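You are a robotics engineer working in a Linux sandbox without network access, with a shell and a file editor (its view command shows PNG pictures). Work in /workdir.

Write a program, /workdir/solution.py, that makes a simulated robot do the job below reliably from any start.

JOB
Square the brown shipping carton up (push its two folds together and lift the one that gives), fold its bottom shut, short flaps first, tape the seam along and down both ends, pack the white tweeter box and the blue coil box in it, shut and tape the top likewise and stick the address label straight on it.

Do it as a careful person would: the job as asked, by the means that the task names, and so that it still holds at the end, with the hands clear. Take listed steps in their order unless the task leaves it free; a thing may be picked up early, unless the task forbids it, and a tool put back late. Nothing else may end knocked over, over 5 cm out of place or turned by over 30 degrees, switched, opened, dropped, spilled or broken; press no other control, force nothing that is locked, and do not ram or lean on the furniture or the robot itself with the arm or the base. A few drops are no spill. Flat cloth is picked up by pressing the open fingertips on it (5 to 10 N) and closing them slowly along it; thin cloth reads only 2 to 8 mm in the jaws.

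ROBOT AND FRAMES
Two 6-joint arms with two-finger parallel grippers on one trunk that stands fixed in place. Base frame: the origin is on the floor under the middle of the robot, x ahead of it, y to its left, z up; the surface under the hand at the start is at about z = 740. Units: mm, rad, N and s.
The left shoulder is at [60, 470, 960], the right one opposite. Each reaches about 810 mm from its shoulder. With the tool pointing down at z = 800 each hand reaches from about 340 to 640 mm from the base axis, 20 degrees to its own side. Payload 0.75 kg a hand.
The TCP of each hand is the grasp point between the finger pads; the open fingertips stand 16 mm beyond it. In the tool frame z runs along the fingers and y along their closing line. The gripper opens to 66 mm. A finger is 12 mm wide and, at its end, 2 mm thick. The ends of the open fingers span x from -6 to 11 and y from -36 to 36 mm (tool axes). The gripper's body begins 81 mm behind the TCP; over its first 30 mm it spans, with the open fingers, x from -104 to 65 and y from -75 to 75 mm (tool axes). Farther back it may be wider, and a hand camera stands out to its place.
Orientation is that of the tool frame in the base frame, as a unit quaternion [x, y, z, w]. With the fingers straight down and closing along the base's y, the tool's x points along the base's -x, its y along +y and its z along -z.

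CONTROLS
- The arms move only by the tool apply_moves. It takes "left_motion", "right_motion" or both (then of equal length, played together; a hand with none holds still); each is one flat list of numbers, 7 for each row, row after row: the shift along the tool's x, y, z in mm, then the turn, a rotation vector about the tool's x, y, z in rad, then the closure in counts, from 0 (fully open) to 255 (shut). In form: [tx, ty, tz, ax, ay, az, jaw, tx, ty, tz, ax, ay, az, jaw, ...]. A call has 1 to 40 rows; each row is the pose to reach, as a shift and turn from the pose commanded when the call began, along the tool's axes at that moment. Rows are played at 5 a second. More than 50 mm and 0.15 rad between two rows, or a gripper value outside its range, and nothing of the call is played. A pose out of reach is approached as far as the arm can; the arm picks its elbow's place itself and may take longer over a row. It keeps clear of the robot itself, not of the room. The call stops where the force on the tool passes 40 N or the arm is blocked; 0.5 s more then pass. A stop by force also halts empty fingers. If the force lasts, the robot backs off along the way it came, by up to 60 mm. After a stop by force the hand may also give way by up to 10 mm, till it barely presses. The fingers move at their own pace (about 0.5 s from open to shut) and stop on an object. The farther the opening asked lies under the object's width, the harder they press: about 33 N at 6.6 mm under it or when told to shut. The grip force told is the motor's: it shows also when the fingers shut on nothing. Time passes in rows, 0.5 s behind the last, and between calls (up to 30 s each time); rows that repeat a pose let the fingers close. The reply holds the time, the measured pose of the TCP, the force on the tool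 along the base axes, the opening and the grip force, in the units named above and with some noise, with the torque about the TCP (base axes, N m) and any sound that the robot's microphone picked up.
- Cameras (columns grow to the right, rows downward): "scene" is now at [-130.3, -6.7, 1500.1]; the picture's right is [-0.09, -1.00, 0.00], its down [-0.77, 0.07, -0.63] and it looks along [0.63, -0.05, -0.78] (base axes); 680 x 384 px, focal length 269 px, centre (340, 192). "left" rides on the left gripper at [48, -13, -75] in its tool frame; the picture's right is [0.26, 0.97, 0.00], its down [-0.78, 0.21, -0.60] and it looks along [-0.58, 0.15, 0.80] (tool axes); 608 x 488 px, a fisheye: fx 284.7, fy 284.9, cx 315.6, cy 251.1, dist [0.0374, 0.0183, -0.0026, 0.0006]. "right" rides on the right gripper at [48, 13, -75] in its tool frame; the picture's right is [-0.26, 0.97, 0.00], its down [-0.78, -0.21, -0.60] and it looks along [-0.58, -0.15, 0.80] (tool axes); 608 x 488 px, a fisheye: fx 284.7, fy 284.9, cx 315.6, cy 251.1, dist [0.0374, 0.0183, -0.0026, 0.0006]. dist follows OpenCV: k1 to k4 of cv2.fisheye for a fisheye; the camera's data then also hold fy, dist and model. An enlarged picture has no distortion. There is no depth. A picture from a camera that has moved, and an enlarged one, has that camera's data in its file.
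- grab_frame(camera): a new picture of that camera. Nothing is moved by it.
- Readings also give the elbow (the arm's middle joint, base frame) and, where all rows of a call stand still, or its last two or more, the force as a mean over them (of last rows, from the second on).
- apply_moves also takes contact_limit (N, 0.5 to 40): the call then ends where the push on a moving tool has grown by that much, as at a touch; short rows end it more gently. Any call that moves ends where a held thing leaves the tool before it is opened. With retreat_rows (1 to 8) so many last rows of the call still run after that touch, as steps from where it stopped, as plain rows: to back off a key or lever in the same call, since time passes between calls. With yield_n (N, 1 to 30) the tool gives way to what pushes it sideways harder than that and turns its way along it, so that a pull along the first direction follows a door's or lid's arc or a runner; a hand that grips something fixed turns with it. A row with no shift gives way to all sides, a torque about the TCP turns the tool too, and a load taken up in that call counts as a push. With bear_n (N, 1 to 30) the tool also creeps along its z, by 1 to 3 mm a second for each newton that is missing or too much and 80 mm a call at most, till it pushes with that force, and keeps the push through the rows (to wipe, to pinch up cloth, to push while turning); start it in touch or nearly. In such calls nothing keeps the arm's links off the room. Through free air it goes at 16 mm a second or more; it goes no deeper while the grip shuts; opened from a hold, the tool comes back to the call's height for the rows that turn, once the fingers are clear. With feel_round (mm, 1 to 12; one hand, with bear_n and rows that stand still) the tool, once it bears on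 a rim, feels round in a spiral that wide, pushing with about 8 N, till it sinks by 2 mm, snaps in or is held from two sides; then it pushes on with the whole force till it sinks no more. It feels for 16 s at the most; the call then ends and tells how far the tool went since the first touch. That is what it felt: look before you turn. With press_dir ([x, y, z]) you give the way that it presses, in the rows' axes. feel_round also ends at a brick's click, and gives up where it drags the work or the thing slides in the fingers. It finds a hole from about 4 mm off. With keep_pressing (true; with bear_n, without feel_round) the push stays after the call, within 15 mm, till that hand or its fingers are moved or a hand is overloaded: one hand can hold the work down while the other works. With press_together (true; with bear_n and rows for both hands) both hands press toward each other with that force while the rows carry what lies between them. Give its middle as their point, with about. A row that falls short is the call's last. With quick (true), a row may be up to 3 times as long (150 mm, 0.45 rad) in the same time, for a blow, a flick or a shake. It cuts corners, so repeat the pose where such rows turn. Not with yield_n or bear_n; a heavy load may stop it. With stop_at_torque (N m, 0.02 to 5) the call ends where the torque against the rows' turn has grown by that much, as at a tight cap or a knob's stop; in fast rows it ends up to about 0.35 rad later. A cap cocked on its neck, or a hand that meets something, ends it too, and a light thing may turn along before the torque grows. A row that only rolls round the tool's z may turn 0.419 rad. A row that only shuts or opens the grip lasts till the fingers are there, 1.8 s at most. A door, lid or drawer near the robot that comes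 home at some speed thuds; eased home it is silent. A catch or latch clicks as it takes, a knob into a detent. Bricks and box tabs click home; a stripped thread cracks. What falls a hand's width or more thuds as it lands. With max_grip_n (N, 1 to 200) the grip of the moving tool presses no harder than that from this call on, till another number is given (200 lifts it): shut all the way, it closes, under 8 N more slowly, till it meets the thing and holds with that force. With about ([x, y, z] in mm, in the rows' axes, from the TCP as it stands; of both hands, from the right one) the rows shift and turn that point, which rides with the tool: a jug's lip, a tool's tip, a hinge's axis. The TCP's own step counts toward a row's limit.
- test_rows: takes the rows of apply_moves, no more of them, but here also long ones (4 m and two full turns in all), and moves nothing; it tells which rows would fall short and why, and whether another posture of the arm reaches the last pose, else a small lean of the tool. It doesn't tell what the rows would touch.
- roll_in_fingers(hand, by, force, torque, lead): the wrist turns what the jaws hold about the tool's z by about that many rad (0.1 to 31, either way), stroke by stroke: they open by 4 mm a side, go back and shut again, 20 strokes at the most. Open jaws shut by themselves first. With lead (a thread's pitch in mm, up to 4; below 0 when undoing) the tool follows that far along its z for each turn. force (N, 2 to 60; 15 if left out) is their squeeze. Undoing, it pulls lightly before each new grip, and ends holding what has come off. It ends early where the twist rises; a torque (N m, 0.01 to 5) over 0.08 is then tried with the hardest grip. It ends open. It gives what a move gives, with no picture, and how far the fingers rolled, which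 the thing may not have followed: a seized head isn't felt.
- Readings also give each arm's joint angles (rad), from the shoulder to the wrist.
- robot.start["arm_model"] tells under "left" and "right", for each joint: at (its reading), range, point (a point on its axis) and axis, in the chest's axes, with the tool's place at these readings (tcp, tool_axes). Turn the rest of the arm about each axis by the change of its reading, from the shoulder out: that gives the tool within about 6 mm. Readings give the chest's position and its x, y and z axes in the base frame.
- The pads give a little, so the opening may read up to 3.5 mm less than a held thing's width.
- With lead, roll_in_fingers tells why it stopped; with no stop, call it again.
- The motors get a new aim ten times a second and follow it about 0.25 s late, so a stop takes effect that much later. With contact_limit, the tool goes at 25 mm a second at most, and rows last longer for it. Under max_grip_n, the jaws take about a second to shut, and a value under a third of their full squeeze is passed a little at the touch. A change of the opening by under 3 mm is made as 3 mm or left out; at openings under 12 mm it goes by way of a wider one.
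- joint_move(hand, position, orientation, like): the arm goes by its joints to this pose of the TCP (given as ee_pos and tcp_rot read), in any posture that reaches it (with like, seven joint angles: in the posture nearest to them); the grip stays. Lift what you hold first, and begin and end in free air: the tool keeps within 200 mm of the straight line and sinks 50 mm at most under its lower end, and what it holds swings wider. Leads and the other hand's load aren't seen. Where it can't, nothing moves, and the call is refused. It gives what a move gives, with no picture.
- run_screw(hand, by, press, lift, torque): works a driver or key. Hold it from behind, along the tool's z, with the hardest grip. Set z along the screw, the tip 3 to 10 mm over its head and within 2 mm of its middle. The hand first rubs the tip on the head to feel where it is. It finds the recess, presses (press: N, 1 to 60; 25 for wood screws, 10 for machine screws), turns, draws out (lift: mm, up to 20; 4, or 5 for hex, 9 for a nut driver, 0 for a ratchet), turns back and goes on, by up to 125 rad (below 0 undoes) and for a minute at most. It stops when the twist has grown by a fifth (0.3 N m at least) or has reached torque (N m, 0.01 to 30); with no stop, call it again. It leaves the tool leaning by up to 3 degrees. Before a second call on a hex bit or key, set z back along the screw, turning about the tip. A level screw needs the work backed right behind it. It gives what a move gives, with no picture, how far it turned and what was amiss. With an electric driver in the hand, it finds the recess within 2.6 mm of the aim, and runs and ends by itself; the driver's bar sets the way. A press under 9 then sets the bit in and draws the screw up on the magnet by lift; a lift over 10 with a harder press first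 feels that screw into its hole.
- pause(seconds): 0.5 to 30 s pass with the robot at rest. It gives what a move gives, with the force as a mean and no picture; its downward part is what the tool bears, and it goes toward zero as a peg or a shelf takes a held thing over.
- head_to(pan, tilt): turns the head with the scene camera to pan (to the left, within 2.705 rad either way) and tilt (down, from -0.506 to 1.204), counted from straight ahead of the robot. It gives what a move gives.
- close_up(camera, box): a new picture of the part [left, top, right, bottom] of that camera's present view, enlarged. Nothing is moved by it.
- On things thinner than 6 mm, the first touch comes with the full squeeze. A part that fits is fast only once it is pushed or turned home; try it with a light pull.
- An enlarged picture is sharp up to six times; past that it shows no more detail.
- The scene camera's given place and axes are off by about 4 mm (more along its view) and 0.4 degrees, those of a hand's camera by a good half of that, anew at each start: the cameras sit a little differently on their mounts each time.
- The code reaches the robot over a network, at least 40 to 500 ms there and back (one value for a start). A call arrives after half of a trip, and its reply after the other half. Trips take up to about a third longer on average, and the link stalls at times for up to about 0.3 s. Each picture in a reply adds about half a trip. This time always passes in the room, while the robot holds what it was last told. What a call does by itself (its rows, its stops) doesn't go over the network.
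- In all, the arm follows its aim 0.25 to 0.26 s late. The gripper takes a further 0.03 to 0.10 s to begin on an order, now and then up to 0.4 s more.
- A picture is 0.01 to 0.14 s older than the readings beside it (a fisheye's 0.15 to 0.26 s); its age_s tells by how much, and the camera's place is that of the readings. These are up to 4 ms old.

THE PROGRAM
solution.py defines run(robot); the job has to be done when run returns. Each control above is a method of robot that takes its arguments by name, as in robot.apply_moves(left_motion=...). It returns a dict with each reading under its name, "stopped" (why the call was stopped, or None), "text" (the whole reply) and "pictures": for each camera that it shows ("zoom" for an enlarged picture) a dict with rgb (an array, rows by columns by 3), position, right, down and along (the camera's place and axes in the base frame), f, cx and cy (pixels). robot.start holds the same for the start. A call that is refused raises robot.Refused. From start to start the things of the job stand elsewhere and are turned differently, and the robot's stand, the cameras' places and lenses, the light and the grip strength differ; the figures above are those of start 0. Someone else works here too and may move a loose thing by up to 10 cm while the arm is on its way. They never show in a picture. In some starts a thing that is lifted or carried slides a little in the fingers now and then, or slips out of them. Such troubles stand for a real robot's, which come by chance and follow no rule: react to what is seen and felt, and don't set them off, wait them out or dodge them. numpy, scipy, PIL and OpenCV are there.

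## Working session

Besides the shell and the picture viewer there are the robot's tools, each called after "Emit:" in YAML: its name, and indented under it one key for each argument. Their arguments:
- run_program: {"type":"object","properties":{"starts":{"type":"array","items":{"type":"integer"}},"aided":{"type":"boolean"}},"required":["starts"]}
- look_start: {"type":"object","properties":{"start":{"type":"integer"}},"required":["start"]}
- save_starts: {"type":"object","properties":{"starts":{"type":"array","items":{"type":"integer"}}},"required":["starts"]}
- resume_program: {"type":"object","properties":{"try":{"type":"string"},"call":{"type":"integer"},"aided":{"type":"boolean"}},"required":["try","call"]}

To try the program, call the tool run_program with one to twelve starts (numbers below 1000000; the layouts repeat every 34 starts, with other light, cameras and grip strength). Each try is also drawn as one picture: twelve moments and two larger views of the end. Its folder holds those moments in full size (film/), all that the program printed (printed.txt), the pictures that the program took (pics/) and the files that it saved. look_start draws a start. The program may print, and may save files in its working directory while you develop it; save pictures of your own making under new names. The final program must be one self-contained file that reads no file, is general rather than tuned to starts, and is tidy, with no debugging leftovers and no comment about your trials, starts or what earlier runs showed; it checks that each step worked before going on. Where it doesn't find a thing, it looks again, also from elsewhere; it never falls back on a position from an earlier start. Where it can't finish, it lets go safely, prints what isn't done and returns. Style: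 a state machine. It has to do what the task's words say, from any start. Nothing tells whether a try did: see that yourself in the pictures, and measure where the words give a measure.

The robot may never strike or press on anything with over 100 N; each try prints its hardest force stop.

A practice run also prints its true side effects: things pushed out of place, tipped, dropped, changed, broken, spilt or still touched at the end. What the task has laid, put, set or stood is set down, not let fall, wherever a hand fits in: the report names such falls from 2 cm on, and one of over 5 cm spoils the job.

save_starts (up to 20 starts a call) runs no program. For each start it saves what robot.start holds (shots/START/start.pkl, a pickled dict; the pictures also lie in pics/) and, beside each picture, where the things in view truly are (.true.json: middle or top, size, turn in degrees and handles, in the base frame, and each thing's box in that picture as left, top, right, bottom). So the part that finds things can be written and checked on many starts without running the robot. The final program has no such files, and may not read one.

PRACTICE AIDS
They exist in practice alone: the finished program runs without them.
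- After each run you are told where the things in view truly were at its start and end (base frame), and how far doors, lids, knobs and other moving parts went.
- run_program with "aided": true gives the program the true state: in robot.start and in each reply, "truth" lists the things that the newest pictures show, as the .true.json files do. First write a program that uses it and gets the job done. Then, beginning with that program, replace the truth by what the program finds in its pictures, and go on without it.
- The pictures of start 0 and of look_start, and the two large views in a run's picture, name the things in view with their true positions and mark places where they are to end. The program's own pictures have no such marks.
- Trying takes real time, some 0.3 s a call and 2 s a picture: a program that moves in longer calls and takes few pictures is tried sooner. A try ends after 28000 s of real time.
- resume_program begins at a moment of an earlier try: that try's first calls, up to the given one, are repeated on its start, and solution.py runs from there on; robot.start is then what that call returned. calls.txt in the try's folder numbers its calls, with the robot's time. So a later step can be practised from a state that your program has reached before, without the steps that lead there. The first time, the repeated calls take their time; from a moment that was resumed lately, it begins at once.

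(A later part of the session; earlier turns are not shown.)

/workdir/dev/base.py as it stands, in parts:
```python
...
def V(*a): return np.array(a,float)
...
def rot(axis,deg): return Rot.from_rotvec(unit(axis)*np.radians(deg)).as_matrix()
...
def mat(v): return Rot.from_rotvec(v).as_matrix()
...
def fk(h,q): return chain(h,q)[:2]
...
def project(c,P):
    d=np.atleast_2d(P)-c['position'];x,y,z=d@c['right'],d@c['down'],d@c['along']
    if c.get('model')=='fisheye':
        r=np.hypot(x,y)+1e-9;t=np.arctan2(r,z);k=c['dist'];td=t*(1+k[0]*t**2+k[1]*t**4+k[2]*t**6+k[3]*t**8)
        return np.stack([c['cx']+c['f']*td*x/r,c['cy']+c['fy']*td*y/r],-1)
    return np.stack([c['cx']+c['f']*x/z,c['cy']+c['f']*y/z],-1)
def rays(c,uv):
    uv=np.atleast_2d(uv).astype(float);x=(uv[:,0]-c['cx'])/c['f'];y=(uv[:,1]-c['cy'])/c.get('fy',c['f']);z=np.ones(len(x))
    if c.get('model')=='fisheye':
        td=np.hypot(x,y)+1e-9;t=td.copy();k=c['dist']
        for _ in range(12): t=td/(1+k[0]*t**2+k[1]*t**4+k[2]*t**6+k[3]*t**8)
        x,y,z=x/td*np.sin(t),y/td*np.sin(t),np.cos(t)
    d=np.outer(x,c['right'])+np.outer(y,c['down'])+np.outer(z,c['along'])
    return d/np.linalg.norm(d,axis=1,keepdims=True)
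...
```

```bash
cd /workdir; cat > dev/see.py <<'EOF'
from base import *
import itertools
from scipy.ndimage import map_coordinates
def ramp(x,a,b): return np.clip((x-a)/(b-a),0,1)
def colours(pic):
    if 'maps' in pic: return pic['maps']
    im=cv2.GaussianBlur(pic['rgb'].astype(np.float32),(0,0),0.8);r,g,b=np.moveaxis(np.log(im+4),2,0)
    warm,green,lum=r-b,g-(r+b)/2,im.max(2)
    grey=(np.abs(warm)<0.22)&(np.abs(green)<0.1)&(lum>90)
    w0,g0,l0=[np.median(m[grey]) for m in (warm,green,lum)] if grey.mean()>0.02 else (0.03,0.02,170)
    warm-=w0;green-=g0;lit=ramp(lum/l0,0.16,0.26);red=ramp(-green,0.13,0.23)
    m={'card':ramp(warm,0.17,0.33)*lit*(1-red),'orange':ramp(warm,0.4,0.65)*lit*(1-red),'red':red*ramp(warm,0.2,0.4)*lit,
       'blue':ramp(-warm,0.3,0.55)*lit,'white':(1-ramp(np.abs(warm-0.08),0.3,0.5))*ramp(lum/l0,0.4,0.6)}
    m['dark']=(1-ramp(lum/l0,0.35,0.55))*(1-ramp(np.abs(warm),0.2,0.4))
    pic['maps']=m;return m
def part(c,size,R,kind): return (np.asarray(c,float),np.asarray(R,float),np.asarray(size,float)/2,kind)
def first_hit(parts,o,d):
    best=np.full(len(d),np.inf);who=np.full(len(d),-1)
    for i,(c,R,h,k) in enumerate(parts):
        oo=(o-c)@R;dd=d@R+1e-12;t0,t1=(-h-oo)/dd,(h-oo)/dd;near=np.minimum(t0,t1).max(1);far=np.maximum(t0,t1).min(1)
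        m=(near<far)&(near>0)&(near<best);best[m]=near[m];who[m]=i
    return who,best
def outline(pic,parts,gap=8):
    I,Lc,Tn=[],[],[]
    for i,(c,R,h,k) in enumerate(parts):
        if k is None: continue
        eye=(pic['position']-c)@R
        for a in range(3):
            if h[a]<6: continue
            b,e=(a+1)%3,(a+2)%3;t=np.arange(gap/2+2,2*h[a]-gap/2-2,gap)-h[a]
            for sb,se in itertools.product((-1,1),repeat=2):
                if (sb*eye[b]>h[b])==(se*eye[e]>h[e]): continue
                p=np.zeros((len(t),3));p[:,a]=t;p[:,b]=sb*h[b];p[:,e]=se*h[e]
                I+=[i]*len(t);Lc.append(p);Tn.append(np.tile(R[:,a],(len(t),1)))
    I=np.array(I);Lc=np.vstack(Lc);P=place(parts,I,Lc);uv=project(pic,P);t=project(pic,P+np.vstack(Tn))-uv
    n=t[:,::-1]*V(1,-1)/(np.linalg.norm(t,axis=1,keepdims=True)+1e-9)
    inward=project(pic,P+(np.array([p[0] for p in parts])[I]-P)*0.01)-uv;n*=-np.sign((inward*n).sum(1))[:,None]
    kinds=np.array([str(p[3]) for p in parts]+['']);H,W=pic['rgb'].shape[:2];dist=np.linalg.norm(P-pic['position'],axis=1)
    wi,di=first_hit(parts,pic['position'],rays(pic,uv-n*0.3));m=(kinds[wi]==kinds[I])&(di>dist-15)
    for d in (1.5,4):
        wo,do=first_hit(parts,pic['position'],rays(pic,uv+n*d));m&=(kinds[wo]!=kinds[I])&(do>dist-3)
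    m&=(uv>6).all(1)&(uv<V(W,H)-6).all(1)&((P-pic['position'])@pic['along']>0.45*dist)
    return I[m],Lc[m],uv[m],n[m],kinds[I[m]],kinds[wo[m]]
def place(parts,I,Lc):
    C=np.array([p[0] for p in parts]);R=np.array([p[1] for p in parts]);return C[I]+np.einsum('nij,nj->ni',R[I],Lc)
def seek(pic,uv,n,kind,reach,w=4):
    maps=colours(pic);d=np.arange(-reach-w,reach+w+1);pts=uv[:,None]+n[:,None]*d[:,None]-0.5
    get=lambda m,s:map_coordinates(m,[pts[s,:,1],pts[s,:,0]],order=1,mode='nearest')
    prof=np.zeros(pts.shape[:2])
    for k in set(kind): prof[kind==k]=get(maps[k],kind==k)
    ker=np.r_[np.linspace(0.5,1,w),0,-np.linspace(1,0.5,w)];ker/=ker[:w].sum()
    win=lambda a:np.lib.stride_tricks.sliding_window_view(a,2*w+1,1)
    S=win(prof)@ker;hid=win(get(maps['dark'],slice(None)))[:,:,w+2:].mean(2)>0.5
    k=np.argmax(S*~hid-0.25*np.abs(d[w:-w])/reach,1);r=np.arange(len(k));k1=np.clip(k,1,2*reach-1)
    a,b,c=S[r,k1-1],S[r,k1],S[r,k1+1];off=k1-reach+np.clip((a-c)/(2*np.minimum(a-2*b+c,-1e-6)),-1,1)
    return off,(b>0.45)&~hid[r,k]&(k==k1),hid[:,reach]
def fit(model,x0,sigma,reaches=(14,8,5,4),gap=8):
    """model(x) -> parts, pictures"""
    x0=np.array(x0,float);x=x0.copy();sigma=np.array(sigma,float)
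    for reach in reaches:
        parts,pics=model(x);obs=[];seen=0
        for pic in pics:
            I,Lc,uv,n,kind,_=outline(pic,parts,gap)
            off,good,hid=seek(pic,uv,n,kind,reach) if len(I) else (np.zeros(0),np.zeros(0,bool),np.zeros(0,bool))
            seen+=(~hid|good).sum();obs.append((I[good],Lc[good],n[good],(uv+n*off[:,None])[good]))
        def res(x):
            parts,pics=model(x)
            return np.concatenate([((project(pic,place(parts,I,Lc))-to)*n).sum(1) for pic,(I,Lc,n,to) in zip(pics,obs) if len(I)]+[[]])
        r=res(x)
        if len(r)<6: return x,0.0,0,np.diag(sigma**2)
        J=np.stack([(res(x+np.eye(len(x))[i]*sigma[i]*0.01)-r)/0.01 for i in range(len(x))],1);dx=np.zeros(len(x))
        for s in (reach/2,reach/3,max(1,reach/5),max(0.8,reach/8)):
            w=1/(1+((r+J@dx)/s)**2)**2/2.0**2;A=J.T@(J*w[:,None])+np.eye(len(x))
            dx=-np.linalg.solve(A,J.T@(w*r)+(x-x0)/sigma)
        x=x+dx*sigma
    n=int((np.abs(r+J@dx)<2).sum())
    return x,n/max(seen,1),n,np.linalg.inv(A)*np.outer(sigma,sigma)
def moved(pic,about,shift,turn):
    R=mat(turn);colours(pic)
    return {**pic,'position':about+shift+R@(pic['position']-about),**{k:R@np.asarray(pic[k]) for k in ('right','down','along')}}
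def draw(pic,parts,col=(0,255,0)):
    im=np.ascontiguousarray(pic['rgb'][:,:,::-1]).copy();I,Lc,uv,n,kind,_=outline(pic,parts,4)
    for p in uv: im[int(p[1]),int(p[0])]=col
    return im
def flat_parts(c,yaw):
    R=rot(Z,yaw);c=V(*c[:2],740)
    return [part(c+R@V(0,0,1.5),(222,252,3),R,'card'),part(c+R@V(150,0,10.5),(222,252,3),R,'card'),part(c+R@V(75,0,6),(371,244,9),R,'card')]
def truth_parts(T):
    P=[]
    if 'C' in T: P+=flat_parts(T['C']['centre'],T['C']['yaw'])
    for n,k in (('orange parts tray','orange'),('white tweeter box','white'),('blue coil box','blue'),('label feeder',None)):
        t=T.get(n)
        if t: P.append(part(t['centre'],t['size'],rot(Z,t['yaw']),k))
    return P
EOF
cat > scratch/he.py <<'EOF'
import sys;sys.path.insert(0,'dev')
from see import *
ims=[];OUT={}
for st in (27,22,3):
    T,D=pickle.load(open(f'runs/067_start{st}/D.pkl','rb'));parts=truth_parts(T);out=[]
    for k,(h,q,sl,pic) in enumerate(D):
        about=fk(h,q)[0] if q is not None else pic['position']
        model=lambda x:(parts,[moved(pic,about,x[:3],np.radians(x[3:]))])
        t=time.time();x,fr,n,C=fit(model,np.zeros(6),[8,8,8,4,4,4] if q is not None else [4,4,4,.4,.4,.4],(30,20,12,8,5,4))
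        out.append((h,q,sl,x,fr,n,C))
        if st==27 and k%3==0: print(h,x,'%.2f'%fr,n,np.sqrt(np.diag(C)),'%.2fs'%(time.time()-t))
        if st==27 and k in (1,9,12,30,33,36): ims.append(cv2.resize(draw(model(x)[1][0],parts),(608,488)))
    OUT[st]=out
pickle.dump(OUT,open('scratch/he.pkl','wb'));cv2.imwrite('scratch/m.png',np.vstack([np.hstack(ims[:3]),np.hstack(ims[3:])]))
EOF
python3 scratch/he.py
```

```text
scene [-1.6  1.5  0.9  0.1  0.   0. ] 0.92 411 [2.8 3.1 2.8 0.2 0.2 0.2] 0.06s
zoom [ 1.2  0.7 -1.5  0.1  0.2  0.2] 0.85 317 [2.5 2.7 2.4 0.2 0.2 0.1] 0.05s
left [-0.7 -2.8 -5.4  0.5 -1.7 -0.2] 0.82 227 [1.8 1.  1.2 0.2 0.5 0.1] 0.06s
left [-1.2 -3.8 -4.9  0.9 -2.4 -0.1] 0.79 228 [2.1 1.2 1.2 0.2 0.5 0.1] 0.06s
left [-6.2 -8.1 -2.5  0.1 -2.2 -0.7] 0.90 286 [2.3 1.1 1.  0.2 0.5 0.1] 0.06s
left [-2.3 -5.3 -4.3  1.  -1.7 -0.3] 0.84 241 [1.1 0.6 1.1 0.1 0.3 0.1] 0.06s
left [-0.9 -5.7 -4.   0.5 -1.8 -0.5] 0.81 208 [1.1 0.9 1.1 0.2 0.4 0.1] 0.07s
left [-4.2 -3.6  0.1 -0.1 -1.7 -1.1] 0.81 191 [1.1 1.1 2.5 0.3 0.3 0.1] 0.07s
left [-5.  -4.4 -3.5  0.1 -2.2 -0.2] 0.87 243 [2.9 1.1 1.  0.2 0.7 0.1] 0.08s
left [-0.3 -1.  -4.   0.8 -2.6 -0.6] 0.82 134 [2.  1.1 0.7 0.3 0.6 0.3] 0.06s
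right [ 4.4  7.5  0.1 -0.5 -1.1  0.7] 0.87 139 [4.3 1.4 2.  0.4 1.  0.2] 0.06s
right [-4.1  9.1  1.3 -0.  -2.4  1.1] 0.82 205 [3.  1.5 1.5 0.3 0.6 0.1] 0.07s
right [-6.6  8.7  2.7  0.4 -2.3  1.2] 0.87 236 [2.3 1.  1.  0.2 0.5 0.1] 0.07s
right [-4.1  1.8 -1.1 -0.7 -2.6  0.4] 0.86 220 [3.4 2.  2.  0.4 0.7 0.1] 0.06s
right [ 0.5 -4.5 -0.9 -1.5 -1.4  0.3] 0.69 135 [3.4 1.7 0.9 0.3 0.7 0.2] 0.06s
right [ 1.4  4.9  1.2  0.5 -1.   0.8] 0.78 145 [2.6 1.4 1.6 0.4 0.8 0.1] 0.07s
right [-2.1  7.5  1.6  0.  -1.7  1.3] 0.85 182 [2.  1.2 1.4 0.2 0.5 0.2] 0.06s
```

View /workdir/scratch/m.png

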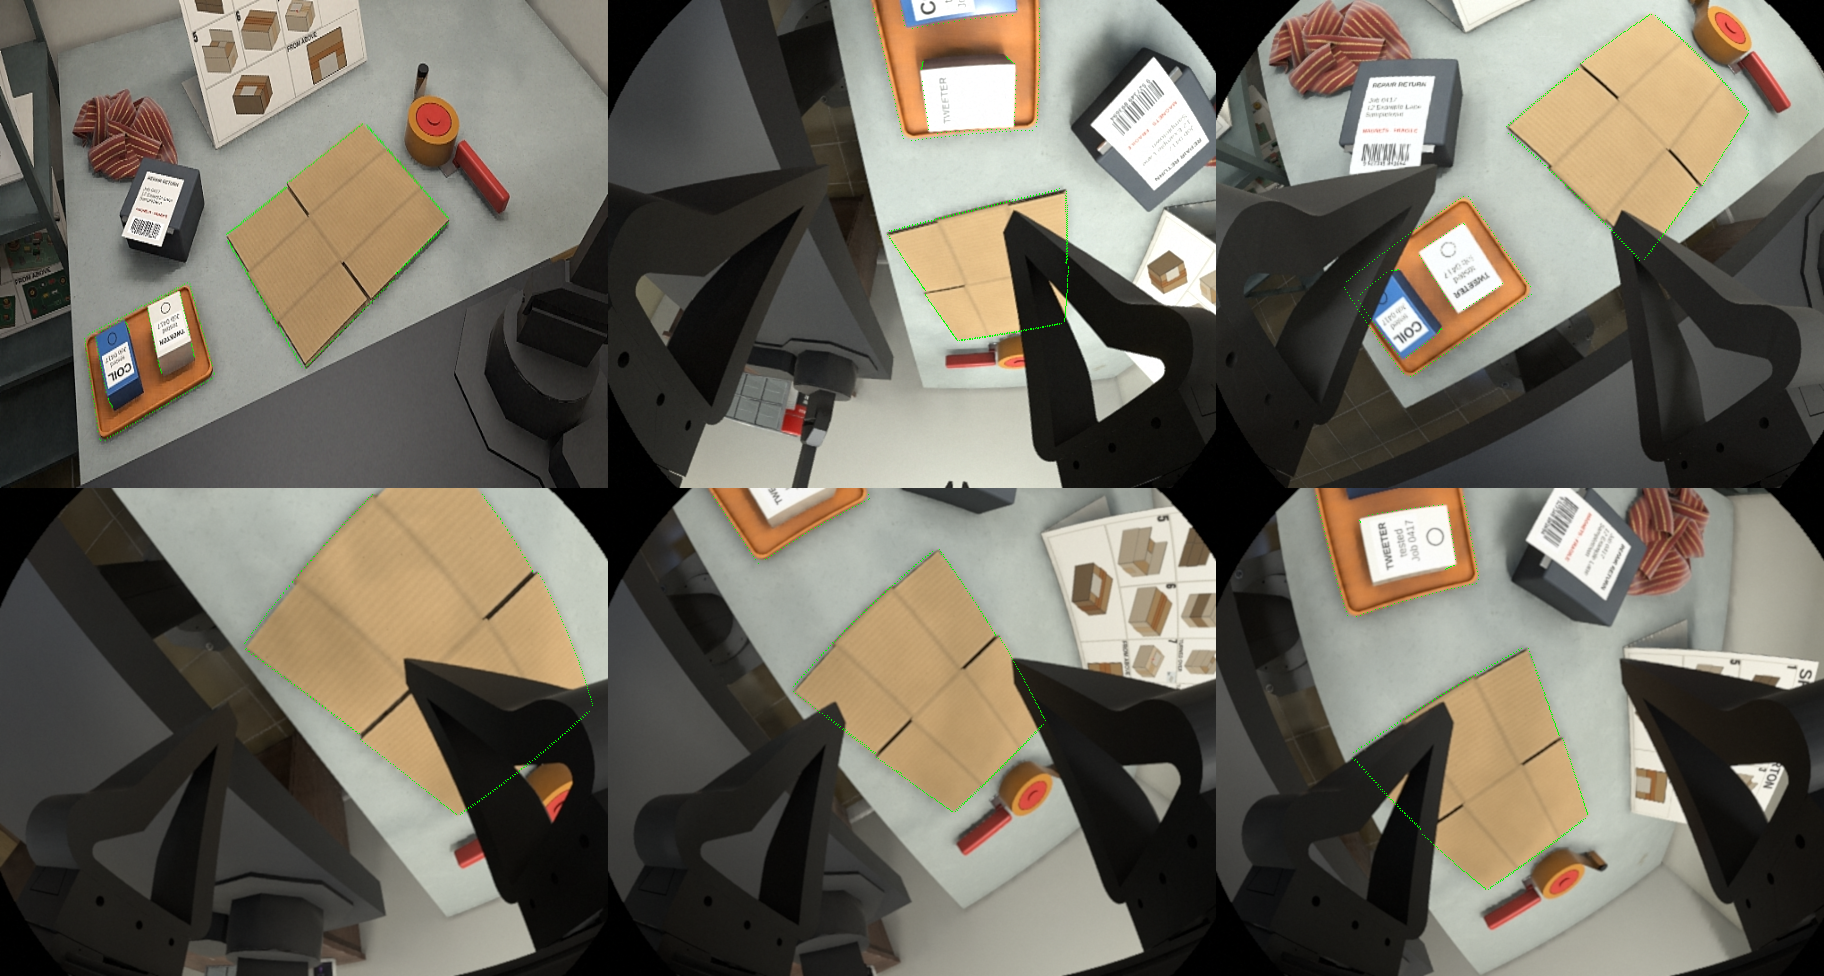

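```bash
cd /workdir; ls; ls dev tools scratch | head -150
```

```text
__pycache__
dev
pics
runs
scratch
shots
solution.py
start0
tools
dev:
base.py
e1.py
e10.py
e11.py
e12.py
e13.py
e14.py
e15.py
e16.py
e17.py
e18.py
e19.py
e2.py
e20.py
e21.py
e22.py
e23.py
e24.py
e25.py
e26.py
e27.py
e28.py
e29.py
e3.py
e30.py
e31.py
e32.py
e33.py
e34.py
e35.py
e36.py
e37.py
e38.py
e39.py
e4.py
e40.py
e41.py
e42.py
e43.py
e5.py
e6.py
e7.py
e8.py
e9.py
see.py

scratch:
D.pkl
col.py
fr.py
fr2.py
he.pkl
he.py
m.png
t.py

tools:
last.sh
ls_starts.py
mk.sh
mock.py
mont.py
top.py
```

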